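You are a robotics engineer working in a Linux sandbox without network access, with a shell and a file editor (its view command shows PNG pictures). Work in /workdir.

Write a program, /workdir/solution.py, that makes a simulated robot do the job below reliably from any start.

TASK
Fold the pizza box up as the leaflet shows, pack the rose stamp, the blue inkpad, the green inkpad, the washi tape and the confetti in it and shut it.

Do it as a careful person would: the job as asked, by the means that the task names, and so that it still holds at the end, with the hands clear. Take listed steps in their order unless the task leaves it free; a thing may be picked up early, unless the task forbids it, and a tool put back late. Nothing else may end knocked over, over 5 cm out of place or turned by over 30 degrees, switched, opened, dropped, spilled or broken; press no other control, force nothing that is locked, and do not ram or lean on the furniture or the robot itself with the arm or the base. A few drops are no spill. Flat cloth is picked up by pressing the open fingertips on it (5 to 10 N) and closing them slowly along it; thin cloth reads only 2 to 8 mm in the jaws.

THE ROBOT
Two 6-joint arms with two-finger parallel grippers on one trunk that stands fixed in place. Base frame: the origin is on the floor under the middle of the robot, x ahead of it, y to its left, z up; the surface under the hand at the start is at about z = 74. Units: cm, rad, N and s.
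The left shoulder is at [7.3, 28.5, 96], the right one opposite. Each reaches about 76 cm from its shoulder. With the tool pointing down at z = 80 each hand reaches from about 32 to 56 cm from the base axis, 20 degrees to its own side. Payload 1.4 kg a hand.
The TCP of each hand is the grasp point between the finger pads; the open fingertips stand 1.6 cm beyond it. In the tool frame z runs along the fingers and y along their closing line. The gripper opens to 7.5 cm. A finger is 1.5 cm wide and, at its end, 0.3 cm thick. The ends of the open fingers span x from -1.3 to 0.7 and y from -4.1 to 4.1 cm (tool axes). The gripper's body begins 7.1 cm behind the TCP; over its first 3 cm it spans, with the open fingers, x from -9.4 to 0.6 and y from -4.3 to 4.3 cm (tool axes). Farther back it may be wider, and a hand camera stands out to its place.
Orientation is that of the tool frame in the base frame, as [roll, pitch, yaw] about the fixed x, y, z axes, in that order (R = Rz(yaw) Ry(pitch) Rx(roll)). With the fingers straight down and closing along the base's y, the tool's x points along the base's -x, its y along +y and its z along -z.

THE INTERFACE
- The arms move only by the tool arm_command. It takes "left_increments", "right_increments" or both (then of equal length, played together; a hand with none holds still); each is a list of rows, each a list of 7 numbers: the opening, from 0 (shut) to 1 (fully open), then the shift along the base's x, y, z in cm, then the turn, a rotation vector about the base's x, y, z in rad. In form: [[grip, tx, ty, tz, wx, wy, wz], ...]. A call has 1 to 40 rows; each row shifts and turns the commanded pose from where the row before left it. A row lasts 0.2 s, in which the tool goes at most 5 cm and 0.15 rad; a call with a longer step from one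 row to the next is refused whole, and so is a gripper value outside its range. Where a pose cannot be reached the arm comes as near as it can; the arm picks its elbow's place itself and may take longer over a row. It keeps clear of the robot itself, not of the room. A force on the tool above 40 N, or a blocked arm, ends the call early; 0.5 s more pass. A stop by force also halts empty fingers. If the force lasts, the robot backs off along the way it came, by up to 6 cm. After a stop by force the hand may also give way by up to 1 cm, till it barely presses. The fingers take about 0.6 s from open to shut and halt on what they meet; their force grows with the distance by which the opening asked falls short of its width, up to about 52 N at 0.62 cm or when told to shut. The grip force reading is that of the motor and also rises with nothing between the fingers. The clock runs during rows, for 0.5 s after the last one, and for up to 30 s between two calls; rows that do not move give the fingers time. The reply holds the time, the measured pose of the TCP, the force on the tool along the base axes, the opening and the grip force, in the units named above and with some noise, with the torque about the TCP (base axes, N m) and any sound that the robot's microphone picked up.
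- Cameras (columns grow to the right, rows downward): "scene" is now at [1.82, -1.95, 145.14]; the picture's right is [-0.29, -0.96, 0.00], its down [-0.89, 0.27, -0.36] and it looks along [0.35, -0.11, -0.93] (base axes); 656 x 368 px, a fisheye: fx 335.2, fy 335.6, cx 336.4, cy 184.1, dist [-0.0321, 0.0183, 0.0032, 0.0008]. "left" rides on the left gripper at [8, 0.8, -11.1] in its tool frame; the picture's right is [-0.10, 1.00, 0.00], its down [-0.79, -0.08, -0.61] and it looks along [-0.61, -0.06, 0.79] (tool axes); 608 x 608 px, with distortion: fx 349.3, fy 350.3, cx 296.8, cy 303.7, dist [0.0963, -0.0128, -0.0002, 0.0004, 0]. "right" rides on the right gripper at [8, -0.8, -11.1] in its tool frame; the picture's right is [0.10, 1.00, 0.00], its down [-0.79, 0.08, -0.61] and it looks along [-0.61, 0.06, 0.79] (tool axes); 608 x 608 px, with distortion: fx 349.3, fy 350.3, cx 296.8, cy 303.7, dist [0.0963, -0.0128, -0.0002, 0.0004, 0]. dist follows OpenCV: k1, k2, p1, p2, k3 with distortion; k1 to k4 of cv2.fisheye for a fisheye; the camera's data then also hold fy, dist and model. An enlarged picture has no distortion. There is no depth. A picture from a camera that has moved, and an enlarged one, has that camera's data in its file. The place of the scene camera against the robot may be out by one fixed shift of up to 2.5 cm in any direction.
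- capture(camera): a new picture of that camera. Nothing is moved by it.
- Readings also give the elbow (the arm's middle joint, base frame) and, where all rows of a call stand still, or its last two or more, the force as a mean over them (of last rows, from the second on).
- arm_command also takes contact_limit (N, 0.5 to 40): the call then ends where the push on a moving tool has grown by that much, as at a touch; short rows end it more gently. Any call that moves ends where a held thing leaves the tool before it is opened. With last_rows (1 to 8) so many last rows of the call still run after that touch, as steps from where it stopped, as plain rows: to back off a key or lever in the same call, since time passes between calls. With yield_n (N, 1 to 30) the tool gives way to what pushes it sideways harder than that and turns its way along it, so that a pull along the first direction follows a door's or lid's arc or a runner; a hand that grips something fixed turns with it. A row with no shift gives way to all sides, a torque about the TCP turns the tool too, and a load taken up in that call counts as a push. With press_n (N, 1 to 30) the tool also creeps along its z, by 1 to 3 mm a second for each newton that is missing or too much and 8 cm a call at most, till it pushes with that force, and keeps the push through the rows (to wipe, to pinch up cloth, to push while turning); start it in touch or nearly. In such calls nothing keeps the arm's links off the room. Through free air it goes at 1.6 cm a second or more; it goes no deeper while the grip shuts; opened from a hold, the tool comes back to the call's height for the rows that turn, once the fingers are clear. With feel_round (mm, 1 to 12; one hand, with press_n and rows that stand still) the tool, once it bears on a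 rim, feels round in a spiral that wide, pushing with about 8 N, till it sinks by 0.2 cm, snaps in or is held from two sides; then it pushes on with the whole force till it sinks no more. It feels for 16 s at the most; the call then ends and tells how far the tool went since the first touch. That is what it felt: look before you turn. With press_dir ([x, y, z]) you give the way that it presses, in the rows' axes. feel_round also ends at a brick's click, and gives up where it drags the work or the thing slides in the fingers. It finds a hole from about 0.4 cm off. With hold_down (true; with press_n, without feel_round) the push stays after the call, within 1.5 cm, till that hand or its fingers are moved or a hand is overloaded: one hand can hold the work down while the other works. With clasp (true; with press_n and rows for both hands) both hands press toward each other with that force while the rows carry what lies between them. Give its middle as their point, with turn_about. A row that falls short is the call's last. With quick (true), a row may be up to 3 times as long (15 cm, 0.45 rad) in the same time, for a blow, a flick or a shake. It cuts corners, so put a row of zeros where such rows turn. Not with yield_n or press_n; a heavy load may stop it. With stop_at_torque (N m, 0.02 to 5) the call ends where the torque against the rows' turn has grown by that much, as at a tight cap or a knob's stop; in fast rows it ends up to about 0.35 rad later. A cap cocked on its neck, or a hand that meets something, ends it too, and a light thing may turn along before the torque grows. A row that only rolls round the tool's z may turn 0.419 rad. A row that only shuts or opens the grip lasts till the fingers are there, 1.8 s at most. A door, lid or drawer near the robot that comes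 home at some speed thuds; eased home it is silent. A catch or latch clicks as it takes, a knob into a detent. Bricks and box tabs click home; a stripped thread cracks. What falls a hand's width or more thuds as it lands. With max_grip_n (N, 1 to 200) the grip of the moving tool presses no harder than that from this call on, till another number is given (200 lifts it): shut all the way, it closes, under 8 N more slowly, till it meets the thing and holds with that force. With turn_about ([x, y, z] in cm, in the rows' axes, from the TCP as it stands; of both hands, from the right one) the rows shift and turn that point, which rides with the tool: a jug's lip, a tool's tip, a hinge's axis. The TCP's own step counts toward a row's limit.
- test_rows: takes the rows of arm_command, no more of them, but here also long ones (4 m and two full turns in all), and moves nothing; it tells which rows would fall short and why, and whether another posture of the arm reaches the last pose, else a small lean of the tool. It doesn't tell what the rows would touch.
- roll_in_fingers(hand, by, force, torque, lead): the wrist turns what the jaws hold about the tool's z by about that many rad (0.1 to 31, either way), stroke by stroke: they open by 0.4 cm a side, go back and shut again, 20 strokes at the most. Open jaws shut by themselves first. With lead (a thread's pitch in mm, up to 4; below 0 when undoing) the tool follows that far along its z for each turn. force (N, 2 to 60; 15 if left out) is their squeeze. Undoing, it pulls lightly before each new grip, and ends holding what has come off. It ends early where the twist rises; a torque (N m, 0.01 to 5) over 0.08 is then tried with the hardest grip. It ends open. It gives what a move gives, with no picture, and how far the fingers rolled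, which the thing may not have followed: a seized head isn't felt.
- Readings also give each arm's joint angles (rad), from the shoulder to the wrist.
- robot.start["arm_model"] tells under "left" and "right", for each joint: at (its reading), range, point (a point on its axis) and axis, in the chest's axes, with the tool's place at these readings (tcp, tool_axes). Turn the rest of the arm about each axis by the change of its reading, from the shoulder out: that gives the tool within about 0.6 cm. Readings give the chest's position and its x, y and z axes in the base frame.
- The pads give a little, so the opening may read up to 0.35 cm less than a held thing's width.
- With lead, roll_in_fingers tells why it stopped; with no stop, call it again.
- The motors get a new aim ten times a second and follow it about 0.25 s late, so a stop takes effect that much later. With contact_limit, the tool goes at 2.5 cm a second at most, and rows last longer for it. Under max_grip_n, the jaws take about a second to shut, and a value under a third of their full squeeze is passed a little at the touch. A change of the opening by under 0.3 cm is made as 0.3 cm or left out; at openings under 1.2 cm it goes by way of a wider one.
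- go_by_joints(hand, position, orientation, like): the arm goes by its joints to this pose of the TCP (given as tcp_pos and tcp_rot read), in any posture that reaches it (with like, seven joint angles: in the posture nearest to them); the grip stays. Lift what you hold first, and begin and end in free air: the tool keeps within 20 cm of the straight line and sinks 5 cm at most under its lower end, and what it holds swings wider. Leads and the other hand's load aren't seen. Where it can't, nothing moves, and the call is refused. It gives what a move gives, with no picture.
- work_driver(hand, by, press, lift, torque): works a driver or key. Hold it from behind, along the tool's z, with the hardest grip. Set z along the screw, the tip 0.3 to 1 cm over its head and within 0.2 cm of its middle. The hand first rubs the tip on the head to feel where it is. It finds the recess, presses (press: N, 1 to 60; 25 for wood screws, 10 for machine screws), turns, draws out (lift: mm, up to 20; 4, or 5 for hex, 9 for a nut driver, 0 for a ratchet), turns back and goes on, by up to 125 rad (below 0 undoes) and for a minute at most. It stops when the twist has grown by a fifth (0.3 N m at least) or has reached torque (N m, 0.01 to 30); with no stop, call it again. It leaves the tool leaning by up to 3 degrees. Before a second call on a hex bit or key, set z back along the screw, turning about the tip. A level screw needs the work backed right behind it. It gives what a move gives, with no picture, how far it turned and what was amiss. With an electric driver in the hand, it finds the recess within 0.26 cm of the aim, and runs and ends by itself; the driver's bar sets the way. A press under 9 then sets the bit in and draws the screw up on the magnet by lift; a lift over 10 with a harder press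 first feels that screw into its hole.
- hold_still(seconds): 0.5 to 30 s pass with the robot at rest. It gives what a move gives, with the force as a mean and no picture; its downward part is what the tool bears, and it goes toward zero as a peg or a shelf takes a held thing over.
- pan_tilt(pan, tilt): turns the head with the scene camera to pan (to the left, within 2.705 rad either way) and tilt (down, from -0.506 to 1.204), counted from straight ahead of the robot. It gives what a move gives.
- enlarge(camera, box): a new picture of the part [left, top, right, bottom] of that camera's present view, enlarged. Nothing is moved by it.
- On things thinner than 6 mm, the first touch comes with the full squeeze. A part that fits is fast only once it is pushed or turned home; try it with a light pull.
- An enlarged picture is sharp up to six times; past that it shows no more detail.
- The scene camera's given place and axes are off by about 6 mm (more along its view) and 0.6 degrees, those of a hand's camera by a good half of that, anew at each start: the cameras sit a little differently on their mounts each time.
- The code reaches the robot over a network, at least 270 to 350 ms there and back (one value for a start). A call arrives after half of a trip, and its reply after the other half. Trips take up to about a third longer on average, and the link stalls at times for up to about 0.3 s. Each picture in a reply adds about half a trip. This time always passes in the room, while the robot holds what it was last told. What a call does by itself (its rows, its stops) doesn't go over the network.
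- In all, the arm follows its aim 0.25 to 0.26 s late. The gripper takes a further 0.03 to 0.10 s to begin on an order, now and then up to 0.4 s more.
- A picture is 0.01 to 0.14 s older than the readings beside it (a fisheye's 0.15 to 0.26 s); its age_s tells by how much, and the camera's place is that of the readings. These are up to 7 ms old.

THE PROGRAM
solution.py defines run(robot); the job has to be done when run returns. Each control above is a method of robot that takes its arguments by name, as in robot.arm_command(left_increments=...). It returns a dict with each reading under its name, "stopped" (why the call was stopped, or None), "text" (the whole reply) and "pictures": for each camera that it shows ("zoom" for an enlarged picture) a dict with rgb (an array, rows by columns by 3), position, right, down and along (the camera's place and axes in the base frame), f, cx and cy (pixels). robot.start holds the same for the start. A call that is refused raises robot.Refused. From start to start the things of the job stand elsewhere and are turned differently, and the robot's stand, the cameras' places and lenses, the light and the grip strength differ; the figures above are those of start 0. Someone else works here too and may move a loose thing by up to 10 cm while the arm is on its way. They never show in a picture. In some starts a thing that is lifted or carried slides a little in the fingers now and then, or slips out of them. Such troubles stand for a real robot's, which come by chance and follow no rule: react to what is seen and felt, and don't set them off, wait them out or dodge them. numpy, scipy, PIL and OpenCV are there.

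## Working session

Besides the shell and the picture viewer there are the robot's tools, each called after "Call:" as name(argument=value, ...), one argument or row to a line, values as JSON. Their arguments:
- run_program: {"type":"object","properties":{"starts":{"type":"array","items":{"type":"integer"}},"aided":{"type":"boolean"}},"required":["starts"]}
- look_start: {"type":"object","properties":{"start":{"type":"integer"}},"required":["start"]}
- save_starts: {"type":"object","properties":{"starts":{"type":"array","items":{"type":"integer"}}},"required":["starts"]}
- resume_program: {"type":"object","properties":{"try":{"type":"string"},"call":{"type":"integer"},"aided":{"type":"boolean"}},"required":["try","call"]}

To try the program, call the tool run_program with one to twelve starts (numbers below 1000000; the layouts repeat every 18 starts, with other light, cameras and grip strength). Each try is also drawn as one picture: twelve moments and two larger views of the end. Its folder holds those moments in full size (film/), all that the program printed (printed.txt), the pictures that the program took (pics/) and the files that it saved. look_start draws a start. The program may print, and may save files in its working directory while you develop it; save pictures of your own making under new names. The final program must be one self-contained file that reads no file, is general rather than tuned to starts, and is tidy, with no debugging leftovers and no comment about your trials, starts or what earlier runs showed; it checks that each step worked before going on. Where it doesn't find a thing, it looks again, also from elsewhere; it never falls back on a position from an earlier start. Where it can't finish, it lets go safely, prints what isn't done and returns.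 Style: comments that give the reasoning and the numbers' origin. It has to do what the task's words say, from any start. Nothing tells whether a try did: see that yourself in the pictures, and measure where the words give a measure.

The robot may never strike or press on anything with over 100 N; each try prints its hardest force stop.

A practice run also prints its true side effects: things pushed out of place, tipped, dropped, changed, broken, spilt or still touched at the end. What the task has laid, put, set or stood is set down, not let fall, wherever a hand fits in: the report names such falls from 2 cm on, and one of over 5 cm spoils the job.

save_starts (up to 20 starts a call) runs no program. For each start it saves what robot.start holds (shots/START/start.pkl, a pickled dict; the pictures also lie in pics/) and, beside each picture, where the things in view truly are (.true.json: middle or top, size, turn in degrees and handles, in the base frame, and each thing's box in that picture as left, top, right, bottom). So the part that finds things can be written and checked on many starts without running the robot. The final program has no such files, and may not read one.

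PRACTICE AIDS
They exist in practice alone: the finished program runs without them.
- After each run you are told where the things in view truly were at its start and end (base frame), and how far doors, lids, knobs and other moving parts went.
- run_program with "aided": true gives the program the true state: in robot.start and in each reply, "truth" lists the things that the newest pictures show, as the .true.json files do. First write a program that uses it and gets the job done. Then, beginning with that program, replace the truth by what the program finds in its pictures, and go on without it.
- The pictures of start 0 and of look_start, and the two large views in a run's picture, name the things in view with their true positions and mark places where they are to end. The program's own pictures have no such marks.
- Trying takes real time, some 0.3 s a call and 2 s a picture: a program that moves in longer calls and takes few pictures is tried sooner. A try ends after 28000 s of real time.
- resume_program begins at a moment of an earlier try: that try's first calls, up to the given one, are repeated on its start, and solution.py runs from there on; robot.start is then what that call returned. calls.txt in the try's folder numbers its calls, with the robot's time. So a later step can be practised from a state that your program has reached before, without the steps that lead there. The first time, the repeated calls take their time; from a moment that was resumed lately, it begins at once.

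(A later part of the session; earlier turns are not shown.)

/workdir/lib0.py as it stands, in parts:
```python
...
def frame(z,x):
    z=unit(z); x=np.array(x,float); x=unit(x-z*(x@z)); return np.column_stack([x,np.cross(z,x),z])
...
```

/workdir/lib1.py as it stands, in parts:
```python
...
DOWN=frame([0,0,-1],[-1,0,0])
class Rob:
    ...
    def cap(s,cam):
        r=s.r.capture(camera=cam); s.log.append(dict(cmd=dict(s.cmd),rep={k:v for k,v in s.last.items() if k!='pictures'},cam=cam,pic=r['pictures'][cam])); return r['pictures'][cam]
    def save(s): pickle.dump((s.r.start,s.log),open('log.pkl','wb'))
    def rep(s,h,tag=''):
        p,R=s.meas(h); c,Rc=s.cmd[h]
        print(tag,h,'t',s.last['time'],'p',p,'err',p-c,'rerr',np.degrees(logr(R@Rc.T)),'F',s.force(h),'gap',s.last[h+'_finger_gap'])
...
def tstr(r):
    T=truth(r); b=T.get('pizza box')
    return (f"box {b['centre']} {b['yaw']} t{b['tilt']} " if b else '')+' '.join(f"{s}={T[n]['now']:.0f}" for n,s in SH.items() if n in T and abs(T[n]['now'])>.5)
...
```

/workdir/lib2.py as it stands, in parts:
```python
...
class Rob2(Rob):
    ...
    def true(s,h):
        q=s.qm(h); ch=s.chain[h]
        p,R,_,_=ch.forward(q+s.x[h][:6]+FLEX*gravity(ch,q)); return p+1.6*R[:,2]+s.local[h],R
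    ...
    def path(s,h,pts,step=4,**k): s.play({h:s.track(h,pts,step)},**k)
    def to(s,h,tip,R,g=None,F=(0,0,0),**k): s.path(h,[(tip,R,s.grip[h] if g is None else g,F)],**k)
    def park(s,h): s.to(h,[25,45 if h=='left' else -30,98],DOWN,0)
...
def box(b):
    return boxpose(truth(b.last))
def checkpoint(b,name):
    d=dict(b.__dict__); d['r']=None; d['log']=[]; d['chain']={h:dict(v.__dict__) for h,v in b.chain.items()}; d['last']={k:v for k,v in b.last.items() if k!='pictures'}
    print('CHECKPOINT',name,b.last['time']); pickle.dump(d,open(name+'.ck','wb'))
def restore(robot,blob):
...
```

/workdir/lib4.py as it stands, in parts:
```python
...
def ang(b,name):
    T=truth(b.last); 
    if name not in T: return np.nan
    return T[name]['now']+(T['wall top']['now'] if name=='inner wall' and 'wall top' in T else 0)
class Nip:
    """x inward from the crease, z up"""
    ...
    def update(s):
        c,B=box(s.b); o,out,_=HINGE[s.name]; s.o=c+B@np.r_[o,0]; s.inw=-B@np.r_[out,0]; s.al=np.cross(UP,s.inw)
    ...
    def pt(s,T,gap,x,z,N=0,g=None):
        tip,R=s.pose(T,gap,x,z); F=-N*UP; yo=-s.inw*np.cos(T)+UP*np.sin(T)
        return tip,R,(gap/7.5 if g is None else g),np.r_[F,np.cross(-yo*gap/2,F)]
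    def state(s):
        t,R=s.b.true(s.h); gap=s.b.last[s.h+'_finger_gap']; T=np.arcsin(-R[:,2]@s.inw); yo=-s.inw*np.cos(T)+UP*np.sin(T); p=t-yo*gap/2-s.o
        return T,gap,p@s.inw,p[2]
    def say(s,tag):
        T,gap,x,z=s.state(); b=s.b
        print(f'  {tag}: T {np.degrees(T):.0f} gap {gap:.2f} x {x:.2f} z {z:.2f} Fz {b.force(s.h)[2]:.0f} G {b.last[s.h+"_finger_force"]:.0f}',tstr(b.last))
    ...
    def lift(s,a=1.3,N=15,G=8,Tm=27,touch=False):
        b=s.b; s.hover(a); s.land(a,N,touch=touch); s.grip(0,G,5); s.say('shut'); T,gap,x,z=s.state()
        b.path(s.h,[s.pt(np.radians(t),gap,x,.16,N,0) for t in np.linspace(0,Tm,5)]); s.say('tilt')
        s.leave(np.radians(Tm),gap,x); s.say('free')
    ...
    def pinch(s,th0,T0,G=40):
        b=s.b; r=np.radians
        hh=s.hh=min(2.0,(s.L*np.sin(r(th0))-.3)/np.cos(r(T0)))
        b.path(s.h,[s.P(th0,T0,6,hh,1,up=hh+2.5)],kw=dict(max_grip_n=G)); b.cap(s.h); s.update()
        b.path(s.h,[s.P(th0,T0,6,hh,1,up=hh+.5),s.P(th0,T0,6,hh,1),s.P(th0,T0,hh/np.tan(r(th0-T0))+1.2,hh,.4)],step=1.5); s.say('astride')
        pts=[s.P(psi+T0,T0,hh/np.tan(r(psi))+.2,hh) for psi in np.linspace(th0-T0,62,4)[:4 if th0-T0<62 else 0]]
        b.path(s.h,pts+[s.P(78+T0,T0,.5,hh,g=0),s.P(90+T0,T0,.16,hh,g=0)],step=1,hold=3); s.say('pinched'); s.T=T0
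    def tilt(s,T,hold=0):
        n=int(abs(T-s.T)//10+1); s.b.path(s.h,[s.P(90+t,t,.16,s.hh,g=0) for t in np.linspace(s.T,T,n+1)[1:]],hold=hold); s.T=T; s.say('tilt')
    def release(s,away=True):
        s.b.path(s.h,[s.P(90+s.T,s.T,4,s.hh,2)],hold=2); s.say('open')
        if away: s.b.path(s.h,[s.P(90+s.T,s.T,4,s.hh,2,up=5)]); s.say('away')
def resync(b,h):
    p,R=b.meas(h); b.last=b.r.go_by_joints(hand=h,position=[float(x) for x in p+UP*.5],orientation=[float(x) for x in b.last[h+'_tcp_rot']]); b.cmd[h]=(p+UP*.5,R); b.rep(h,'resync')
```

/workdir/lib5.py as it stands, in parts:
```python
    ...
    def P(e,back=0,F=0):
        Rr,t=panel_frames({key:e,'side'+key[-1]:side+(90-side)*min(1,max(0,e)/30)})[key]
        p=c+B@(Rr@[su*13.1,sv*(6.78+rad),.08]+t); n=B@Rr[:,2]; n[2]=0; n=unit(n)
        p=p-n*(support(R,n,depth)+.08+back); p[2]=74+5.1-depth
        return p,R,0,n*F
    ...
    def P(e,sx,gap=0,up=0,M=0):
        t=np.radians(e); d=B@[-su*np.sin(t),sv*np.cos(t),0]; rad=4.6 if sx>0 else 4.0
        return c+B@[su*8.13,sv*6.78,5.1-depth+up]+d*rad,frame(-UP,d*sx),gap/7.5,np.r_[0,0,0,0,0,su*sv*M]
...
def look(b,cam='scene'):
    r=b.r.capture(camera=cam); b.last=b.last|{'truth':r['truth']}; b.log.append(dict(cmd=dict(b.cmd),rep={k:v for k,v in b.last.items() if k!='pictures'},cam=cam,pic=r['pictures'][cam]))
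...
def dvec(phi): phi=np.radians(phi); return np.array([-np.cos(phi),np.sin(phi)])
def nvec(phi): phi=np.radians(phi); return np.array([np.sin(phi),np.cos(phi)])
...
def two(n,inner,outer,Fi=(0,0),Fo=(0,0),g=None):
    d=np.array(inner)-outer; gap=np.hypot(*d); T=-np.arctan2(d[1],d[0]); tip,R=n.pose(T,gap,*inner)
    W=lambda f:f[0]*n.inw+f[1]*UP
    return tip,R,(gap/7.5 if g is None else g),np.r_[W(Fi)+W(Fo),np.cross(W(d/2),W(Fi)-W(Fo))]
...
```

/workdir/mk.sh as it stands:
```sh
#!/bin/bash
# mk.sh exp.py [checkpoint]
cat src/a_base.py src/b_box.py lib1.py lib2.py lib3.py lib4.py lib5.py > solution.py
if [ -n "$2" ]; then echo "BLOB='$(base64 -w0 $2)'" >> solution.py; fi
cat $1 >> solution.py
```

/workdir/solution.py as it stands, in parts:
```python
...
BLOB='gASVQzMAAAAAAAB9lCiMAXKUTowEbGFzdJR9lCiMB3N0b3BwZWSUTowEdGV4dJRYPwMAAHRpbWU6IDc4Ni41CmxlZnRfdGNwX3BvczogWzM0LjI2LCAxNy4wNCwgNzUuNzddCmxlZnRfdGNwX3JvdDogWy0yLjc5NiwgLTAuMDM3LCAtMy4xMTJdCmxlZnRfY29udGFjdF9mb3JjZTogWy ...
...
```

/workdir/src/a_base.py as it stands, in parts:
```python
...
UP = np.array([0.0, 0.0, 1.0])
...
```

```bash
cd /workdir; cat e7.py e8.py; grep -h -A40 "lift 0" runs/0{09,10,11,12,13}_start16/printed.txt 2>/dev/null | cut -c1-130 | head -70; ls runs
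```

```text
def run(robot):
    b=restore(robot,BLOB); b.local['left'][2]=-.3
    b.park('right')
    for name in ['left side','right side']:
        n=Nip(b,'left',name)
        for k in range(4):
            print(name,'lift',k); n.lift(touch=k==0)
            if ang(b,name)>12: break
        print('stand'); n.stand(ang(b,name))
        for k in range(2):
            th=ang(b,name)
            if not 35<th<85: break
            a=min(5,(7.1-n.L*np.cos(np.radians(th-27)))/np.cos(np.radians(27)),7.1-n.L*np.cos(np.radians(th))); print('nip a',a)
            n.nip(a,1.6)
    print(tstr(robot.hold_still(seconds=20)))
    b.save()
def run(robot):
    b=restore(robot,BLOB); b.local['left'][2]=-.3
    b.park('right')
    for name in ['left side','right side']:
        n=Nip(b,'left',name)
        for k in range(4):
            print(name,'lift',k); n.lift(touch=k==0,Tm=22 if k==0 else 33 if name=='left side' else 45)
            if ang(b,name)>17: break
        print('fold'); n.fold(ang(b,name),T0=-30 if name=='left side' else -12,move=np.array([-6.5,3,0]) if name=='left side' else None,Tm=42)
    print(tstr(robot.hold_still(seconds=20)))
    checkpoint(b,'sides')
    b.save()
left side lift 0
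  local [ 0.    0.   -0.41]
  shut: T -1 gap 6.09 x 0.42 z 0.07 Fz 16 G 8 box [42.5, 14.4, 74.1] 0.0 t0 
  tilt: T 24 gap 3.36 x 0.32 z 0.39 Fz 16 G 0 box [42.3, 14.3, 74.1] 0.0 t0 LS=8
  free: T 14 gap 7.50 x 0.46 z 6.78 Fz -1 G 0 box [42.5, 14.3, 74.1] 0.0 t0 LS=8
left side lift 1
  shut: T -1 gap 5.61 x 0.07 z 0.08 Fz 16 G 10 box [42.3, 14.3, 74.1] 0.0 t0 LS=8
  tilt: T 26 gap 4.95 x 0.13 z 0.38 Fz 15 G 5 box [42.5, 14.3, 74.1] 0.0 t0 LS=34
  free: T 14 gap 7.50 x 0.17 z 6.91 Fz -1 G 0 box [42.8, 14.4, 74.1] 1.0 t0 LS=14
stand
  shut: T -1 gap 3.96 x -1.35 z 0.42 Fz 5 G 9 box [42.4, 14.4, 74.1] 0.0 t0 LS=17
  45: T 1 gap 2.10 x -2.37 z 2.07 Fz -2 G 0 box [42.9, 14.5, 74.1] 1.0 t0 LS=15
  90: T 0 gap 0.00 x -0.28 z 3.75 Fz 0 G 28 box [42.9, 14.5, 74.1] 1.0 t0 LS=15
  over: T 26 gap 0.00 x 2.08 z 3.21 Fz 0 G 26 box [42.9, 14.5, 74.1] 1.0 t0 LS=15
  free: T -0 gap 7.50 x 2.90 z 7.81 Fz 0 G 0 box [42.9, 14.5, 74.1] 1.0 t0 LS=15
right side [(np.float64(0.36646083422261466), 1), (np.float64(0.2330958629761597), -1)]
right side lift 0
  local [ 0.    0.   -0.79]
  shut: T -2 gap 6.54 x 1.11 z -0.01 Fz 15 G 9 box [43.0, 14.5, 74.1] 1.0 t0 LS=15
  tilt: T 25 gap 4.50 x 1.10 z -0.18 Fz 15 G 0 box [43.1, 14.5, 74.1] 1.0 t0 LS=15 RS=9
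  free: T 14 gap 7.50 x 1.12 z 7.27 Fz -0 G 0 box [43.4, 14.5, 74.1] 1.0 t0 LS=15 RS=9
right side lift 1
  shut: T -2 gap 6.78 x 1.28 z -0.00 Fz 15 G 8 box [43.6, 14.4, 74.1] 1.0 t0 LS=15 RS=9
  tilt: T 26 gap 5.85 x 1.40 z -0.18 Fz 15 G 3 box [43.3, 14.4, 74.1] 1.0 t0 LS=15 RS=42
  free: T 14 gap 7.50 x 1.57 z 7.04 Fz -0 G 0 box [42.3, 14.5, 74.1] 0.0 t0 LS=15 RS=17
stand
unreachable left [54.72 15.   81.79] 0.38 [ 0.38  1.35  0.24  1.54  1.57 -1.18]
clipped left [ 0.    0.    0.06 -0.04  0.    0.  ]
  shut: T -1 gap 3.03 x -1.86 z 0.92 Fz 5 G 9 box [42.5, 14.4, 74.1] 0.0 t0 LS=15 RS=28
  45: T -1 gap 2.19 x -1.51 z 1.75 Fz 1 G 5 box [41.8, 14.7, 74.1] 0.0 t0 LS=15 RS=38
  90: T -2 gap 1.14 x 1.16 z 2.93 Fz -1 G 8 box [39.3, 14.8, 74.2] 0.0 t1 LS=14 RS=56
  over: T 25 gap 1.17 x 2.76 z 3.00 Fz 4 G 8 box [39.3, 14.7, 74.1] -1.0 t0 LS=14 RS=83
unreachable left [51.11 14.8  78.55] 2.16 [ 0.39  1.43  0.21  1.54  1.51 -1.19]
clipped left [ 0.    0.    0.09 -0.03  0.    0.  ]
  free: T 1 gap 7.50 x 2.55 z 8.36 Fz -0 G 0 box [42.5, 13.8, 74.1] 0.0 t0 LS=14 RS=46
nip a 2.485519537764207
  land: T 25 gap 7.47 x 3.12 z -0.17 Fz 13 G 0 box [42.6, 13.8, 74.1] 0.0 t0 LS=14 RS=46
  nip: T 30 gap 3.69 x 2.01 z 0.45 Fz 14 G 18 box [39.9, 13.7, 74.1] -1.0 t0 LS=14 RS=39
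  free: T -1 gap 7.41 x 2.79 z 7.30 Fz -1 G 0 box [39.5, 13.7, 74.1] -1.0 t0 LS=14 RS=34
box [39.5, 13.7, 74.1] -1.0 t0 LS=14 RS=34
002_start0
003_start5
004_start5
005_start11
006_start5
007_start16
008_start16
009_start16
010_start16
011_start16
012_start16
013_start16
014_start16
015_start16
016_start16
017_start16
018_start16
019_start16
020_start16
021_start16
022_start16
023_start16
024_start16
025_start16
026_start16
027_start16
028_start16
029_start16
030_start16
031_start16
032_start16
033_start16
034_start16
035_start16
```

```bash
cd /workdir; cat > e18.py <<'E'
def run(robot):
    b=restore(robot,BLOB); resync(b,'left'); resync(b,'right'); look(b); b.local['left']=np.array([0,0,-.3])
    for name,T0,Tm in [('left lid wing',-25,42),('right lid wing',-12,33),('lid flap',-25,55)]:
        n=Nip(b,'left',name)
        for k in range(4):
            print(name,'lift',k); n.lift(touch=k==0,Tm=25 if k==0 else 33)
            if ang(b,name)>16: break
        n.pinch(ang(b,name),T0); n.tilt(Tm); n.release(); b.cap('left')
        checkpoint(b,name.split()[0])
    look(b); print(tstr(b.last))
    checkpoint(b,'wings'); b.save()
E
./mk.sh e18.py runs/035_start16/front.ck
```

```text
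(no output)
```

Call:
resume_program(
  try="035_start16",
  call=335,
  aided=true,
)

```text
start 16: the program ran to its end; ended at 1039 s after 103 calls; force stops 0; side effects: none; picture: runs/036_start16/film.png
truly, at the start (base frame, cm): pizza box middle [42.8, 14.5, 74.1], turned 0.0 degrees; rose stamp middle [49.5, -10.6, 75.4], turned -85.0 degrees; blue inkpad middle [56.7, -10.4, 75.3], turned -94.0 degrees; green inkpad middle [56.7, -17.6, 75.3], turned -86.0 degrees; washi tape middle [49.5, -17.7, 75.3], turned -90.0 degrees; confetti middle [42.3, -14.0, 75.4], turned -90.0 degrees; pizza box left front ear middle [32.2, 4.8, 74.1], turned to -0.0 degrees (shut 90.0, open 0.0); pizza box left side middle [32.1, 14.5, 74.1], turned to -0.0 degrees (shut 90.0, open 0.0); pizza box front wall middle [42.8, 4.8, 74.1], turned to -0.0 degrees (shut 90.0, open 0.0); pizza box wall top middle [42.8, 2.0, 74.1], turned to -0.0 degrees (shut 90.0, open 0.0); pizza box inner wall middle [42.8, -0.8, 74.1], turned to -0.0 degrees (shut 90.0, open 0.0); pizza box left back ear middle [32.2, 24.1, 74.1], turned to 0.0 degrees (shut 90.0, open 0.0); pizza box back wall middle [42.8, 24.1, 74.1], turned to -0.0 degrees (shut 90.0, open 0.0); pizza box right front ear middle [53.5, 4.8, 74.1], turned to -0.0 degrees (shut 90.0, open 0.0); pizza box right side middle [53.6, 14.5, 74.1], turned to -0.0 degrees (shut 90.0, open 0.0); pizza box left lid wing middle [33.2, 33.7, 74.1], turned to 0.0 degrees (shut 90.0, open 0.0)
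truly, at the end (base frame, cm): pizza box middle [37.1, 10.5, 74.1], turned 4.0 degrees; rose stamp middle [49.5, -10.6, 75.4], turned -85.0 degrees; pizza box inside top [37.0, 10.7, 74.3], turned 4.0 degrees; blue inkpad middle [56.7, -10.4, 75.3], turned -94.0 degrees; green inkpad middle [56.7, -17.6, 75.3], turned -86.0 degrees; washi tape middle [49.5, -17.7, 75.3], turned -90.0 degrees; confetti middle [42.3, -14.0, 75.4], turned -90.0 degrees; pizza box lid middle [35.8, 29.3, 74.1], turned to 0.0 degrees (shut 90.0, open 0.0); pizza box lid flap middle [35.3, 36.6, 76.2], turned to 73.6 degrees (shut 90.0, open 0.0); pizza box right lid wing middle [44.4, 30.3, 75.8], turned to 61.2 degrees (shut 90.0, open 0.0); pizza box left lid wing middle [26.2, 29.0, 74.8], turned to 20.9 degrees (shut 90.0, open 0.0); pizza box back wall middle [36.4, 20.2, 74.1], turned to -0.0 degrees (shut 90.0, open 0.0); pizza box left back ear middle [31.2, 17.0, 76.7], turned to 87.9 degrees (shut 90.0, open 0.0); pizza box right back ear middle [41.9, 17.8, 76.7], turned to 87.4 degrees (shut 90.0, open 0.0); pizza box left side middle [28.9, 10.0, 76.7], turned to 88.8 degrees (shut 90.0, open 0.0); pizza box right side middle [45.2, 11.1, 76.7], turned to 89.2 degrees (shut 90.0, open 0.0)
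truly, parts that move: pizza box left front ear turns from 90 (shut) to 0 (open) degrees: -0 at the start, -0 to 92.5 on the way, 89.6 at the end; pizza box left side turns from 90 (shut) to 0 (open) degrees: -0 at the start, -0 to 90.5 on the way, 88.8 at the end; pizza box front wall turns from 90 (shut) to 0 (open) degrees: -0 at the start, -0 to 90.6 on the way, 89.5 at the end; pizza box wall top turns from 90 (shut) to 0 (open) degrees: -0 at the start, -0 to 99.9 on the way, 79.7 at the end; pizza box inner wall turns from 90 (shut) to 0 (open) degrees: -0 at the start, -0 to 104.1 on the way, 99.5 at the end; pizza box left back ear turns from 90 (shut) to 0 (open) degrees: 0 at the start, 0 to 89.1 on the way, 87.9 at the end; pizza box back wall turns from 90 (shut) to 0 (open) degrees: -0 at the start, -0.3 to 0.1 on the way, -0 at the end; pizza box right front ear turns from 90 (shut) to 0 (open) degrees: -0 at the start, -0 to -0 on the way, -0 at the end
S=89 RS=89 LBE=88 RBE=88 LW=21 RW=12
  tilt: T 31 gap 4.92 x 1.08 z -0.09 Fz 11 G 0 box [37.9, 13.8, 74.1] -4.0 t0 LS=89 RS=89 LBE=88 RBE=88 LW=21 RW=56
  free: T 16 gap 7.47 x 1.26 z 6.77 Fz 0 G 0 box [37.5, 13.6, 74.1] -1.0 t0 LS=89 RS=89 LBE=88 RBE=88 FL=1 LW=21 RW=26
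  astride: T -12 gap 3.63 x -0.72 z 1.18 Fz -2 G 0 box [37.5, 13.6, 74.1] -1.0 t0 LS=89 RS=89 LBE=88 RBE=88 FL=1 LW=21 RW=26
  pinched: T -13 gap 0.18 x -0.30 z 2.81 Fz 1 G 51 box [36.9, 13.3, 74.1] -1.0 t0 LS=89 RS=89 LBE=88 RBE=88 FL=1 LW=21 RW=77
  tilt: T 32 gap 0.18 x 1.66 z 2.07 Fz -0 G 51 box [37.2, 13.3, 74.2] -1.0 t0 LS=89 RS=89 LBE=88 RBE=88 FL=1 LW=21 RW=122
  open: T 33 gap 3.96 x 3.15 z 1.19 Fz 0 G 0 box [36.6, 13.1, 74.1] 3.0 t0 LS=89 RS=89 LBE=88 RBE=88 FL=1 LW=21 RW=65
  away: T 33 gap 3.96 x 5.83 z 5.46 Fz -3 G 0 box [36.6, 13.1, 74.1] 3.0 t0 LS=89 RS=89 LBE=88 RBE=88 FL=1 LW=21 RW=62
CHECKPOINT right 979.4
lid flap [(np.float64(347.6776012654694), 1), (np.float64(0.029722402196648512), -1)]
lid flap lift 0
  local [ 0.    0.   -0.49]
  shut: T -1 gap 5.67 x 0.58 z 0.09 Fz 15 G 5 box [36.6, 13.7, 74.1] 3.0 t0 LS=89 RS=89 LBE=88 RBE=88 LW=21 RW=62
  tilt: T 24 gap 4.83 x 0.26 z 0.18 Fz 13 G 5 box [36.6, 13.6, 74.1] 3.0 t0 LS=89 RS=89 LBE=88 RBE=88 FL=31 LW=21 RW=62
  free: T 13 gap 7.44 x 0.67 z 6.84 Fz -1 G 0 box [36.6, 13.5, 74.1] 3.0 t0 LS=89 RS=89 LBE=88 RBE=88 FL=10 LW=21 RW=62
lid flap lift 1
  shut: T -2 gap 5.25 x 0.18 z 0.14 Fz 16 G 6 box [36.6, 14.1, 74.1] 3.0 t0 LS=89 RS=89 LBE=88 RBE=88 FL=10 LW=21 RW=62
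  tilt: T 31 gap 4.35 x 0.02 z 0.15 Fz 16 G 3 box [36.6, 13.8, 74.1] 3.0 t0 LS=89 RS=89 LBE=88 RBE=88 FL=45 LW=21 RW=62
  free: T 17 gap 7.47 x 0.23 z 6.78 Fz -2 G 0 box [36.6, 13.4, 74.1] 3.0 t0 LS=89 RS=89 LBE=88 RBE=87 FL=20 LW=21 RW=62
  astride: T -25 gap 3.63 x -1.00 z 1.90 Fz 0 G 0 box [36.6, 13.4, 74.1] 3.0 t0 LS=89 RS=89 LBE=88 RBE=87 FL=20 LW=21 RW=62
  pinched: T -27 gap 0.15 x -0.77 z 3.12 Fz 1 G 51 box [36.4, 12.9, 74.1] 3.0 t0 LS=89 RS=89 LBE=88 RBE=87 LID=1 FL=61 LW=21 RW=62
  tilt: T 55 gap 0.15 x 2.66 z 1.94 Fz 3 G 51 box [36.9, 13.4, 74.1] 4.0 t0 LS=89 RS=89 LBE=88 RBE=87 FL=144 LW=21 RW=62
  open: T 56 gap 3.96 x 3.40 z 0.68 Fz 1 G 1 box [37.0, 12.8, 74.1] 4.0 t0 LS=89 RS=89 LBE=88 RBE=87 FL=108 LW=21 RW=61
  away: T 55 gap 3.96 x 7.80 z 3.06 Fz -1 G 0 box [37.1, 10.5, 74.1] 4.0 t0 LS=89 RS=89 LBE=88 RBE=87 FL=74 LW=21 RW=61
CHECKPOINT lid 1037.5
box [37.1, 10.5, 74.1] 4.0 t0 LS=89 RS=89 LBE=88 RBE=87 FL=74 LW=21 RW=61
CHECKPOINT wings 1037.5
```

```bash
cd /workdir; head -36 runs/036_start16/printed.txt | sed 's/LS=89 RS=89//; s/LBE=8. RBE=8.//; s/, 74.1//' | cut -c1-130
```

```text
resync left t 828.3 p [28.88 37.37 90.89] err [ 0.07 -0.02 -0.16] rerr [ 0.   -0.06  0.11] F [ 3.1  0.2 -0.6] gap 0.0
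resync right t 829.4 p [ 24.58 -30.71  97.88] err [ 0.08  0.06 -0.03] rerr [0.   0.   0.11] F [-1.2 -0.1 -1.3] gap 0.0
left lid wing [(np.float64(0.3225631095761934), 1), (np.float64(0.24846281210982923), -1)]
left lid wing lift 0
  local [ 0.    0.   -0.22]
  shut: T -1 gap 4.50 x -0.38 z 0.12 Fz 14 G 11 box [36.4, 14.8] 0.0 t0 LS=89 RS=90  LW=2 RW=1
  tilt: T 24 gap 4.41 x 0.04 z 0.37 Fz 18 G 5 box [36.4, 14.8] 0.0 t0 LS=89 RS=90  LW=29 RW=1
  free: T 13 gap 7.50 x -0.12 z 6.81 Fz -2 G 0 box [36.5, 14.6] 0.0 t0 LS=89 LFE=90  LW=9 RW=1
left lid wing lift 1
  shut: T -1 gap 4.26 x -0.36 z 0.09 Fz 16 G 10 box [36.4, 14.7] 0.0 t0 LS=89 RS=90  LW=9 RW=1
  tilt: T 31 gap 4.14 x 0.14 z 0.41 Fz 19 G 4 box [36.4, 14.7] 0.0 t0 LS=89 RS=90  LW=44 RW=1
  free: T 17 gap 7.47 x -0.44 z 6.90 Fz -2 G 0 box [36.5, 14.0] 0.0 t0 LS=89 LFE=90  LW=14 RW=1
left lid wing lift 2
  shut: T -1 gap 4.05 x -0.58 z 0.11 Fz 16 G 11 box [36.3, 14.0] 0.0 t0 LS=89 RS=90  LW=11 RW=1
  tilt: T 31 gap 4.02 x 0.01 z 0.44 Fz 19 G 10 box [36.3, 14.0] 0.0 t0 LS=89 RS=90  LW=44 RW=1
  free: T 17 gap 7.50 x -0.47 z 6.92 Fz -0 G 0 box [36.2, 13.9] 0.0 t0 LS=89 LFE=90  LW=21 RW=1
  astride: T -25 gap 2.70 x -1.46 z 1.42 Fz -3 G 0 box [36.2, 13.9] 0.0 t0 LS=89 LFE=90  LW=21 RW=1
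  pinched: T -25 gap 0.00 x -1.29 z 2.83 Fz -0 G 30 box [36.7, 13.7] -2.0 t0 LS=89 LFE=90  LW=21 RW=1
  tilt: T 42 gap 0.00 x 2.24 z 2.30 Fz 2 G 29 box [36.7, 13.7] -2.0 t0 LS=89 RS=90  LW=21 RW=1
  open: T 42 gap 3.99 x 3.72 z 0.93 Fz -1 G 0 box [36.7, 13.7] -2.0 t0 LS=89 RS=90  LW=21 RW=1
unreachable left [33.93 34.   80.29] 0.99 [-0.21  0.96  1.34  1.54  1.71  1.42]
clipped left [ 0.    0.    0.   -0.05  0.    0.  ]
  away: T 37 gap 3.99 x 8.47 z 3.57 Fz 0 G 0 box [36.7, 13.7] -2.0 t0 LS=89 RS=90  LW=21 RW=1
CHECKPOINT left 906.1
right lid wing [(np.float64(0.2678135833644564), 1), (np.float64(0.32126917827118306), -1)]
right lid wing lift 0
  local [ 0.    0.   -0.56]
  shut: T -2 gap 6.15 x 1.05 z 0.11 Fz 16 G 8 box [36.9, 13.7] -2.0 t0 LS=89 RS=90  LW=21
  tilt: T 23 gap 4.68 x 1.27 z -0.05 Fz 15 G 0 box [37.0, 13.8] -3.0 t0 LS=89 RS=90  LW=21 RW=5
  free: T 12 gap 7.50 x 1.36 z 6.45 Fz -3 G 0 box [37.1, 13.7] -3.0 t0 LS=89 RS=90  LW=21 RW=5
right lid wing lift 1
  shut: T -2 gap 5.91 x 0.79 z 0.08 Fz 16 G 11 box [37.4, 13.7] -3.0 t0   LW=21 RW=5
  tilt: T 29 gap 2.64 x 0.93 z -0.11 Fz 13 G 0 box [37.6, 13.8] -4.0 t0   LW=21 RW=12
  free: T 16 gap 7.50 x 1.01 z 6.56 Fz -1 G 0 box [37.6, 13.9] -4.0 t0   LW=21 RW=12
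right lid wing lift 2
  shut: T -2 gap 6.21 x 1.02 z 0.11 Fz 16 G 5 box [38.0, 13.9] -4.0 t0   LW=21 RW=12
```

```bash
cd /workdir; tail -2 runs/036_start16/calls.txt; cat > e19.py <<'E'
def run(robot):
    b=restore(robot,BLOB); b.to('left',b.true('left')[0]+UP*6,DOWN,1); look(b)
    n=Nip(b,'left','left lid wing'); b.local['left']=np.r_[.8*n.inw[:2],-.2]
    n.pinch(ang(b,n.name),-25); n.tilt(44); n.release(False); b.path('left',[n.P(110,20,5,n.hh,2.5,up=1),n.P(90,0,5,n.hh,2.5,up=5)]); n.say('away')
    checkpoint(b,'w1')
    def flat(n,a=5.0,N=14,rr=2.8,top=172):
        r=np.radians; h=n.h
        def Q(th,rr,N,F=0):
            o=rr*dvec(th)-.08*nvec(th)+[0,.08]; f=F*nvec(th)
            return two(n,np.array([a,.3]),o,(-f[0],-N),f)
        T0=r(8)
        b.path(h,[n.pt(T0,7.4,a,7)],kw=dict(max_grip_n=40)); b.cap(h); n.update()
        b.path(h,[n.pt(T0,7.4,a,1.5)],step=2); b.path(h,[n.pt(T0,7.4,a,.2,4)],step=.4,hold=1); b.local[h][2]-=n.state()[3]-.2
        b.path(h,[n.pt(T0,7.4,a,.2,N)],hold=1); n.say('land')
        b.path(h,[n.pt(r(t),g,a,.25,N) for t,g in ((14,6.9),(21,6.2),(27,5.5))]+[Q(120,rr,N),Q(138,rr,N,1)],hold=1); n.say('up')
        for th,F in ((155,3),(top,5),(top+5,8)):
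            b.path(h,[Q(th,rr,N-6,F)],hold=2); n.say(str(F))
        b.path(h,[Q(th,rr,N) for th in (160,140,120)]+[n.pt(r(t),g,a,.25,N) for t,g in ((25,5.6),(15,6.8),(8,7.4))]); n.say('back')
        b.path(h,[n.pt(T0,7.4,a,1),n.pt(T0,7.4,a,7)]); n.say('free')
    flat(n,top=160); b.local['left'][:2]=0
    flat(Nip(b,'left','right lid wing'),a=4.6,top=160)
    flat(Nip(b,'left','lid flap'))
    b.park('left'); look(b); print(tstr(b.last))
    checkpoint(b,'wings'); b.save()
E
./mk.sh e19.py runs/036_start16/wings.ck
```

```text
437 1037.9 s capture
438 1038.5 s capture
```

Call:
resume_program(
  try="036_start16",
  call=438,
  aided=true,
)

```text
start 16: the program ran to its end; ended at 1116 s after 44 calls; force stops 0; side effects: none; picture: runs/037_start16/film.png
truly, at the start (base frame, cm): pizza box middle [42.8, 14.5, 74.1], turned 0.0 degrees; rose stamp middle [49.5, -10.6, 75.4], turned -85.0 degrees; blue inkpad middle [56.7, -10.4, 75.3], turned -94.0 degrees; green inkpad middle [56.7, -17.6, 75.3], turned -86.0 degrees; washi tape middle [49.5, -17.7, 75.3], turned -90.0 degrees; confetti middle [42.3, -14.0, 75.4], turned -90.0 degrees; pizza box left front ear middle [32.2, 4.8, 74.1], turned to -0.0 degrees (shut 90.0, open 0.0); pizza box left side middle [32.1, 14.5, 74.1], turned to -0.0 degrees (shut 90.0, open 0.0); pizza box front wall middle [42.8, 4.8, 74.1], turned to -0.0 degrees (shut 90.0, open 0.0); pizza box wall top middle [42.8, 2.0, 74.1], turned to -0.0 degrees (shut 90.0, open 0.0); pizza box inner wall middle [42.8, -0.8, 74.1], turned to -0.0 degrees (shut 90.0, open 0.0); pizza box left back ear middle [32.2, 24.1, 74.1], turned to 0.0 degrees (shut 90.0, open 0.0); pizza box back wall middle [42.8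, 24.1, 74.1], turned to -0.0 degrees (shut 90.0, open 0.0); pizza box right front ear middle [53.5, 4.8, 74.1], turned to -0.0 degrees (shut 90.0, open 0.0); pizza box right side middle [53.6, 14.5, 74.1], turned to -0.0 degrees (shut 90.0, open 0.0); pizza box left lid wing middle [33.2, 33.7, 74.1], turned to 0.0 degrees (shut 90.0, open 0.0)
truly, at the end (base frame, cm): pizza box middle [37.1, 10.1, 74.1], turned 3.0 degrees; rose stamp middle [49.5, -10.6, 75.4], turned -85.0 degrees; pizza box inside top [37.1, 10.3, 74.3], turned 3.0 degrees; blue inkpad middle [56.7, -10.4, 75.3], turned -94.0 degrees; green inkpad middle [56.7, -17.6, 75.3], turned -86.0 degrees; washi tape middle [49.5, -17.7, 75.3], turned -90.0 degrees; confetti middle [42.3, -14.0, 75.4], turned -90.0 degrees; pizza box lid flap middle [35.8, 35.3, 76.3], turned to 97.1 degrees (shut 90.0, open 0.0); pizza box left lid wing middle [26.6, 28.8, 74.7], turned to 16.5 degrees (shut 90.0, open 0.0); pizza box lid middle [36.2, 29.0, 74.1], turned to 0.0 degrees (shut 90.0, open 0.0); pizza box right lid wing middle [43.8, 29.7, 76.1], turned to 91.1 degrees (shut 90.0, open 0.0); pizza box left back ear middle [31.4, 16.7, 76.7], turned to 87.9 degrees (shut 90.0, open 0.0); gift goods tray middle [49.5, -14.0, 74.6], turned -90.0 degrees; pizza box back wall middle [36.6, 19.8, 74.1], turned to -0.0 degrees (shut 90.0, open 0.0); pizza box right back ear middle [42.1, 17.3, 76.7], turned to 87.3 degrees (shut 90.0, open 0.0); pizza box wall top middle [37.4, 3.3, 79.3], turned to 81.7 degrees (shut 90.0, open 0.0)
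truly, parts that move: pizza box left front ear turns from 90 (shut) to 0 (open) degrees: -0 at the start, -0 to -0 on the way, -0 at the end; pizza box left side turns from 90 (shut) to 0 (open) degrees: -0 at the start, -0 to 88.8 on the way, 88.8 at the end; pizza box front wall turns from 90 (shut) to 0 (open) degrees: -0 at the start, -0 to -0 on the way, -0 at the end; pizza box wall top turns from 90 (shut) to 0 (open) degrees: -0 at the start, -0 to 81.7 on the way, 81.7 at the end; pizza box inner wall turns from 90 (shut) to 0 (open) degrees: -0 at the start, -0 to -0 on the way, -0 at the end; pizza box left back ear turns from 90 (shut) to 0 (open) degrees: 0 at the start, 0 to 88.6 on the way, 87.9 at the end; pizza box back wall turns from 90 (shut) to 0 (open) degrees: -0 at the start, -0.3 to -0 on the way, -0 at the end; pizza box right front ear turns from 90 (shut) to 0 (open) degrees: -0 at the start, -0 to -0 on the way, -0 at the end
 2.61 x 4.42 z 0.36 Fz 12 G 0 box [37.2, 10.0, 74.1] 2.0 t0 LS=89 RS=89 LBE=88 RBE=87 FL=73 LW=16 RW=61
  5: T 20 gap 2.61 x 4.39 z 0.30 Fz 14 G 0 box [37.2, 10.0, 74.1] 2.0 t0 LS=89 RS=89 LBE=88 RBE=87 FL=73 LW=16 RW=61
  8: T 15 gap 2.25 x 4.29 z 0.25 Fz 17 G 0 box [37.2, 10.0, 74.1] 2.0 t0 LS=89 RS=89 LBE=88 RBE=87 FL=73 LW=16 RW=61
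  back: T 10 gap 7.38 x 4.18 z 0.16 Fz 13 G 0 box [37.2, 10.0, 74.1] 2.0 t0 LS=89 RS=89 LBE=88 RBE=87 FL=73 LW=16 RW=61
  free: T 8 gap 7.41 x 4.80 z 6.73 Fz -4 G 0 box [37.2, 10.0, 74.1] 2.0 t0 LS=89 RS=89 LBE=88 RBE=87 FL=73 LW=16 RW=61
right lid wing [(np.float64(0.2966355380179997), 1), (np.float64(0.2896615155013077), -1)]
  land: T 7 gap 7.38 x 5.06 z 0.11 Fz 15 G 0 box [37.1, 10.0, 74.1] 3.0 t0 LS=89 RS=89 LBE=88 RBE=87 FL=73 LW=16 RW=61
  up: T 32 gap 3.24 x 5.21 z -0.24 Fz 12 G 0 box [37.1, 10.0, 74.1] 3.0 t0 LS=89 RS=89 LBE=88 RBE=87 FL=73 LW=16 RW=134
  3: T 26 gap 2.40 x 4.90 z -0.10 Fz 8 G 0 box [37.1, 9.9, 74.1] 3.0 t0 LS=89 RS=89 LBE=88 RBE=87 FL=73 LW=16 RW=151
  5: T 22 gap 2.07 x 4.91 z -0.08 Fz 9 G 0 box [37.1, 9.9, 74.1] 3.0 t0 LS=89 RS=89 LBE=88 RBE=87 FL=73 LW=16 RW=160
  8: T 17 gap 2.04 x 4.91 z -0.05 Fz 11 G 0 box [37.1, 9.9, 74.1] 3.0 t0 LS=89 RS=89 LBE=88 RBE=87 FL=73 LW=16 RW=164
  back: T 9 gap 7.38 x 4.66 z 0.09 Fz 14 G 0 box [37.1, 9.9, 74.1] 3.0 t0 LS=89 RS=89 LBE=88 RBE=87 FL=73 LW=16 RW=91
  free: T 8 gap 7.41 x 4.76 z 6.66 Fz -2 G 0 box [37.1, 9.9, 74.1] 3.0 t0 LS=89 RS=89 LBE=88 RBE=87 FL=73 LW=16 RW=91
lid flap [(np.float64(442.0329547700436), 1), (np.float64(0.031617910619095226), -1)]
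  land: T 8 gap 7.38 x 4.98 z 0.15 Fz 14 G 0 box [37.1, 9.9, 74.1] 3.0 t0 LS=89 RS=89 LBE=88 RBE=87 FL=73 LW=16 RW=91
  up: T 29 gap 3.36 x 4.99 z 0.21 Fz 14 G 0 box [37.1, 10.1, 74.1] 3.0 t0 LS=89 RS=89 LBE=88 RBE=87 FL=140 LW=16 RW=91
  3: T 24 gap 2.61 x 4.72 z 0.24 Fz 11 G 0 box [37.1, 10.1, 74.1] 3.0 t0 LS=89 RS=89 LBE=88 RBE=87 FL=156 LW=16 RW=91
  5: T 8 gap 2.22 x 4.68 z 0.20 Fz 12 G 0 box [37.1, 10.1, 74.1] 3.0 t0 LS=89 RS=89 LBE=88 RBE=87 FL=172 LW=16 RW=91
  8: T 2 gap 2.22 x 4.67 z 0.38 Fz 18 G 0 box [37.1, 10.1, 74.1] 3.0 t0 LS=89 RS=89 LBE=88 RBE=87 FL=172 LW=16 RW=91
  back: T 9 gap 7.35 x 4.90 z 0.19 Fz 13 G 0 box [37.1, 10.1, 74.1] 3.0 t0 LS=89 RS=89 LBE=88 RBE=87 FL=97 LW=16 RW=91
  free: T 8 gap 7.38 x 4.97 z 6.80 Fz -2 G 0 box [37.1, 10.1, 74.1] 3.0 t0 LS=89 RS=89 LBE=88 RBE=87 FL=97 LW=16 RW=91
box [37.1, 10.1, 74.1] 3.0 t0 LBE=88 RBE=87 WT=82 FL=97 LW=16 RW=91
CHECKPOINT wings 1115.4
```

```bash
cd /workdir; cat runs/037_start16/printed.txt | sed 's/LS=89 RS=89//; s/LBE=8. RBE=8.//; s/, 74.1//' | cut -c1-130 | head -24
```

```text
left lid wing [(np.float64(0.2735234881470618), 1), (np.float64(0.290534727545094), -1)]
NOTE ["left hand out of reach, approached as far as the arm can: row 12 (row 12: the arm would meet the robot's body; short by 1.1
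unreachable left [24.45 30.37 75.  ] 2.05 [ 0.39 -0.02  3.05 -0.32  1.76 -1.15]
NOTE ["left hand out of reach, approached as far as the arm can: row 3 (row 3: the arm would meet the robot's body; short by 0.6 c
  astride: T -24 gap 5.97 x 0.30 z 4.76 Fz 3 G 0 box [37.1, 10.5] 4.0 t0   FL=74 LW=21 RW=61
unreachable left [24.36 30.36 74.92] 2.26 [ 0.39 -0.02  3.05 -0.33  1.76 -1.15]
unreachable left [24.42 30.36 75.25] 1.93 [ 0.39 -0.06  3.05 -0.29  1.76 -1.15]
unreachable left [24.53 30.37 75.58] 1.51 [ 0.39 -0.09  3.05 -0.25  1.76 -1.15]
unreachable left [24.68 30.38 75.88] 1.01 [ 0.38 -0.12  3.05 -0.21  1.76 -1.16]
  pinched: T -25 gap 0.00 x -1.50 z 2.73 Fz -1 G 9 box [37.5, 10.1] 2.0 t0   FL=74 LW=16 RW=61
  tilt: T 44 gap 0.00 x 2.13 z 2.24 Fz 2 G 9 box [37.5, 10.1] 2.0 t0   FL=74 LW=16 RW=61
  open: T 44 gap 3.99 x 3.42 z 0.91 Fz 0 G 0 box [37.5, 10.1] 2.0 t0   FL=74 LW=16 RW=61
  away: T 0 gap 5.10 x 2.43 z 7.97 Fz -0 G 0 box [37.5, 10.1] 2.0 t0   FL=74 LW=16 RW=61
CHECKPOINT w1 1058.4
  land: T 9 gap 7.41 x 4.51 z 0.13 Fz 15 G 0 box [37.5, 10.1] 2.0 t0   FL=74 LW=16 RW=61
  up: T 30 gap 3.27 x 4.58 z 0.38 Fz 16 G 0 box [37.3, 10.0] 2.0 t0   FL=73 LW=16 RW=61
  3: T 24 gap 2.61 x 4.42 z 0.36 Fz 12 G 0 box [37.2, 10.0] 2.0 t0   FL=73 LW=16 RW=61
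  5: T 20 gap 2.61 x 4.39 z 0.30 Fz 14 G 0 box [37.2, 10.0] 2.0 t0   FL=73 LW=16 RW=61
  8: T 15 gap 2.25 x 4.29 z 0.25 Fz 17 G 0 box [37.2, 10.0] 2.0 t0   FL=73 LW=16 RW=61
  back: T 10 gap 7.38 x 4.18 z 0.16 Fz 13 G 0 box [37.2, 10.0] 2.0 t0   FL=73 LW=16 RW=61
  free: T 8 gap 7.41 x 4.80 z 6.73 Fz -4 G 0 box [37.2, 10.0] 2.0 t0   FL=73 LW=16 RW=61
right lid wing [(np.float64(0.2966355380179997), 1), (np.float64(0.2896615155013077), -1)]
  land: T 7 gap 7.38 x 5.06 z 0.11 Fz 15 G 0 box [37.1, 10.0] 3.0 t0   FL=73 LW=16 RW=61
  up: T 32 gap 3.24 x 5.21 z -0.24 Fz 12 G 0 box [37.1, 10.0] 3.0 t0   FL=73 LW=16 RW=134
```

```bash
cd /workdir; tail -1 runs/037_start16/calls.txt; cat >> lib5.py <<'E'
def flat(n,a=5.0,N=14,rr=2.8,top=172,forces=((155,3),(172,5))):
    r=np.radians; h=n.h; b=n.b
    def Q(th,rr,N,F=0):
        o=rr*dvec(th)-.08*nvec(th)+[0,.08]; f=F*nvec(th)
        return two(n,np.array([a,.3]),o,(-f[0],-N),f)
    T0=r(8)
    b.path(h,[n.pt(T0,7.4,a,7)],kw=dict(max_grip_n=40)); b.cap(h); n.update()
    b.path(h,[n.pt(T0,7.4,a,1.5)],step=2); b.path(h,[n.pt(T0,7.4,a,.2,4)],step=.4,hold=1); b.local[h][2]-=n.state()[3]-.2
    b.path(h,[n.pt(T0,7.4,a,.2,N)],hold=1); n.say('land')
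    b.path(h,[n.pt(r(t),g,a,.25,N) for t,g in ((14,6.9),(21,6.2),(27,5.5))]+[Q(120,rr,N),Q(138,rr,N,1)],hold=1); n.say('up')
    for th,F in forces:
        b.path(h,[Q(th,rr,N-6,F)],hold=2); n.say(str(F))
    b.path(h,[Q(th,rr,N) for th in (150,140,120)]+[n.pt(r(t),g,a,.25,N) for t,g in ((25,5.6),(15,6.8),(8,7.4))]); n.say('back')
    b.path(h,[n.pt(T0,7.4,a,1),n.pt(T0,7.4,a,7)]); n.say('free')
def lidpt(be,ga,s,off=0):
    """(v,z) of a point s along the lid, off on its inner side"""
    d=lambda a:np.array([np.cos(np.radians(a)),np.sin(np.radians(a))])
    return np.array([7.06,.08])+5.14*d(be)+s*d(be+ga)+off*d(be+ga+90)
def vpose(b,cB,u,vz,T,g,F=(0,0),sx=-1):
    c,B=cB; T=np.radians(T); R=frame(B@[0,np.sin(T),-np.cos(T)],B@[sx,0,0])
    return c+B@np.r_[u,vz],R,g,B@np.r_[0,F]
E
cat > e20.py <<'E'
def run(robot):
    b=restore(robot,BLOB); b.to('left',[30,32,88],DOWN,1); look(b)
    n=Nip(b,'left','left lid wing'); b.local['left']=np.r_[.8*n.inw[:2],-.1]
    n.lift(Tm=35); n.lift(Tm=35)
    n.pinch(ang(b,n.name),-5); n.tilt(44); n.release(False); b.path('left',[n.P(110,20,5,n.hh,2.5,up=1),n.P(90,0,5,n.hh,2.5,up=5)]); n.say('away')
    b.local['left'][:2]*=.3
    if ang(b,n.name)<50: return
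    flat(n,forces=((155,3),(163,6))); b.local['left'][:2]=0
    b.park('left'); look(b); cB=box(b); c,B=cB
    R=frame(B@[0,np.sin(.6),-np.cos(.6)],B@[0,-1,0]); tip=c+B@[8.13,-2,2.3]
    b.path('right',[(tip+UP*9,R,.6,(0,0,0)),(tip,R,.6,(0,0,0))],hold=1); b.to('right',tip,R,0,hold=4,kw=dict(max_grip_n=40)); b.rep('right','holder'); look(b,'right'); cB=box(b)
    checkpoint(b,'held'); b.save()
E
./mk.sh e20.py runs/037_start16/wings.ck
```

```text
482 1115.8 s capture
```

Call:
resume_program(
  try="037_start16",
  call=482,
  aided=true,
)

```text
start 16: the program crashed; ended at 1161 s after 23 calls; force stops 0; side effects: none; picture: runs/038_start16/film.png
truly, at the start (base frame, cm): pizza box middle [42.8, 14.5, 74.1], turned 0.0 degrees; rose stamp middle [49.5, -10.6, 75.4], turned -85.0 degrees; blue inkpad middle [56.7, -10.4, 75.3], turned -94.0 degrees; green inkpad middle [56.7, -17.6, 75.3], turned -86.0 degrees; washi tape middle [49.5, -17.7, 75.3], turned -90.0 degrees; confetti middle [42.3, -14.0, 75.4], turned -90.0 degrees; pizza box left front ear middle [32.2, 4.8, 74.1], turned to -0.0 degrees (shut 90.0, open 0.0); pizza box left side middle [32.1, 14.5, 74.1], turned to -0.0 degrees (shut 90.0, open 0.0); pizza box front wall middle [42.8, 4.8, 74.1], turned to -0.0 degrees (shut 90.0, open 0.0); pizza box wall top middle [42.8, 2.0, 74.1], turned to -0.0 degrees (shut 90.0, open 0.0); pizza box inner wall middle [42.8, -0.8, 74.1], turned to -0.0 degrees (shut 90.0, open 0.0); pizza box left back ear middle [32.2, 24.1, 74.1], turned to 0.0 degrees (shut 90.0, open 0.0); pizza box back wall middle [42.8, 24.1, 74.1], turned to -0.0 degrees (shut 90.0, open 0.0); pizza box right front ear middle [53.5, 4.8, 74.1],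 turned to -0.0 degrees (shut 90.0, open 0.0); pizza box right side middle [53.6, 14.5, 74.1], turned to -0.0 degrees (shut 90.0, open 0.0); pizza box left lid wing middle [33.2, 33.7, 74.1], turned to 0.0 degrees (shut 90.0, open 0.0)
truly, at the end (base frame, cm): pizza box middle [34.5, 10.6, 74.2], turned 2.0 degrees; rose stamp middle [49.5, -10.6, 75.4], turned -85.0 degrees; pizza box inside top [34.5, 10.8, 74.3], turned 2.0 degrees; blue inkpad middle [56.7, -10.4, 75.3], turned -94.0 degrees; green inkpad middle [56.7, -17.6, 75.3], turned -86.0 degrees; washi tape middle [49.5, -17.7, 75.3], turned -90.0 degrees; confetti middle [42.3, -14.0, 75.4], turned -90.0 degrees; pizza box left lid wing middle [24.3, 29.5, 74.2], turned to -2.6 degrees (shut 90.0, open 0.0); pizza box lid middle [33.9, 29.5, 74.2], turned to -0.0 degrees (shut 90.0, open 0.0); pizza box lid flap middle [33.8, 35.8, 76.4], turned to 96.9 degrees (shut 90.0, open 0.0); pizza box left back ear middle [28.9, 17.3, 76.8], turned to 87.8 degrees (shut 90.0, open 0.0); pizza box back wall middle [34.2, 20.3, 74.2], turned to 0.4 degrees (shut 90.0, open 0.0); pizza box right lid wing middle [41.9, 30.0, 76.1], turned to 82.4 degrees (shut 90.0, open 0.0); pizza box left side middle [26.3, 10.4, 76.8], turned to 88.8 degrees (shut 90.0, open 0.0); pizza box right back ear middle [39.7, 17.7, 76.7], turned to 87.3 degrees (shut 90.0, open 0.0); pizza box right side middle [42.7, 10.9, 76.7], turned to 89.1 degrees (shut 90.0, open 0.0)
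truly, parts that move: pizza box left front ear turns from 90 (shut) to 0 (open) degrees: -0 at the start, -0 to -0 on the way, -0 at the end; pizza box left side turns from 90 (shut) to 0 (open) degrees: -0 at the start, -0 to 88.8 on the way, 88.8 at the end; pizza box front wall turns from 90 (shut) to 0 (open) degrees: -0 at the start, -0 to -0 on the way, -0 at the end; pizza box wall top turns from 90 (shut) to 0 (open) degrees: -0 at the start, -0 to 81.7 on the way, 81.7 at the end; pizza box inner wall turns from 90 (shut) to 0 (open) degrees: -0 at the start, -0 to -0 on the way, -0 at the end; pizza box left back ear turns from 90 (shut) to 0 (open) degrees: 0 at the start, 0 to 87.9 on the way, 87.8 at the end; pizza box back wall turns from 90 (shut) to 0 (open) degrees: -0 at the start, -2.1 to 0.4 on the way, 0.4 at the end; pizza box right front ear turns from 90 (shut) to 0 (open) degrees: -0 at the start, -0 to -0 on the way, -0 at the end
ox [36.2, 10.1, 74.1] 3.0 t0 LS=89 RS=89 LBE=88 RBE=87 FL=97 LW=38 RW=91
  free: T 21 gap 7.50 x -2.61 z 6.07 Fz -0 G 0 box [35.4, 10.4, 74.1] 4.0 t0 LS=89 RS=89 LBE=88 RBE=87 FL=97 LW=15 RW=91
NOTE ["left hand out of reach, approached as far as the arm can: row 4 (row 4: the arm would meet the robot's body; short by 1.5 cm and 0.0 rad)"]
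NOTE ["left hand out of reach, approached as far as the arm can: row 1 (row 1: the arm would meet the robot's body; short by 2.3 cm and 0.035 rad)"]
  shut: T 1 gap 0.00 x -2.83 z 1.96 Fz 0 G 0 box [35.4, 10.4, 74.1] 4.0 t0 LS=89 RS=89 LBE=88 RBE=87 FL=97 LW=15 RW=91
  tilt: T 34 gap 0.00 x -3.31 z -1.02 Fz 9 G 0 box [34.8, 11.1, 77.2] 7.0 t13 LS=89 RS=89 LBE=88 RBE=87 BW=-2 LID=-5 FL=97 LW=-27 RW=83
NOTE ["left hand out of reach, approached as far as the arm can: row 3 (row 3: the arm would meet the robot's body; short by 2.5 cm and 0.105 rad)"]
  free: T 24 gap 7.50 x -1.88 z 5.07 Fz -2 G 0 box [34.5, 10.6, 74.2] 2.0 t0 LS=89 RS=89 LBE=88 RBE=87 FL=97 LW=-3 RW=82
unreachable left [14.99 30.62 73.97] 3.26 [ 0.47 -0.25  3.05  0.19  1.61 -1.07]
Traceback (most recent call last):
  File "solution.py", line 595, in run
    n.pinch(ang(b,n.name),-5); n.tilt(44); n.release(False); b.path('left',[n.P(110,20,5,n.hh,2.5,up=1),n.P(90,0,5,n.hh,2.5,up=5)]); n.say('away')
    ~~~~~~~^^^^^^^^^^^^^^^^^^
  File "solution.py", line 471, in pinch
    b.path(s.h,[s.P(th0,T0,6,hh,1,up=hh+.5),s.P(th0,T0,6,hh,1),s.P(th0,T0,hh/np.tan(r(th0-T0))+1.2,hh,.4)],step=1.5); s.say('astride')
    ~~~~~~^^^^^^^^^^^^^^^^^^^^^^^^^^^^^^^^^^^^^^^^^^^^^^^^^^^^^^^^^^^^^^^^^^^^^^^^^^^^^^^^^^^^^^^^^^^^^^^^^^^^^^^^^^
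  File "solution.py", line 293, in path
    def path(s,h,pts,step=4,**k): s.play({h:s.track(h,pts,step)},**k)
                                  ~~~~~~^^^^^^^^^^^^^^^^^^^^^^^^^^^^^
  File "solution.py", line 273, in play
    s.last=s.r.arm_command(**{h+'_increments':v[i:i+40] for h,v in rows.items()},**kw)
           ~~~~~~~~~~~~~~~^^^^^^^^^^^^^^^^^^^^^^^^^^^^^^^^^^^^^^^^^^^^^^^^^^^^^^^^^^^^
Refused: -0.3242227346271698 is not a number from 0 to 1
```

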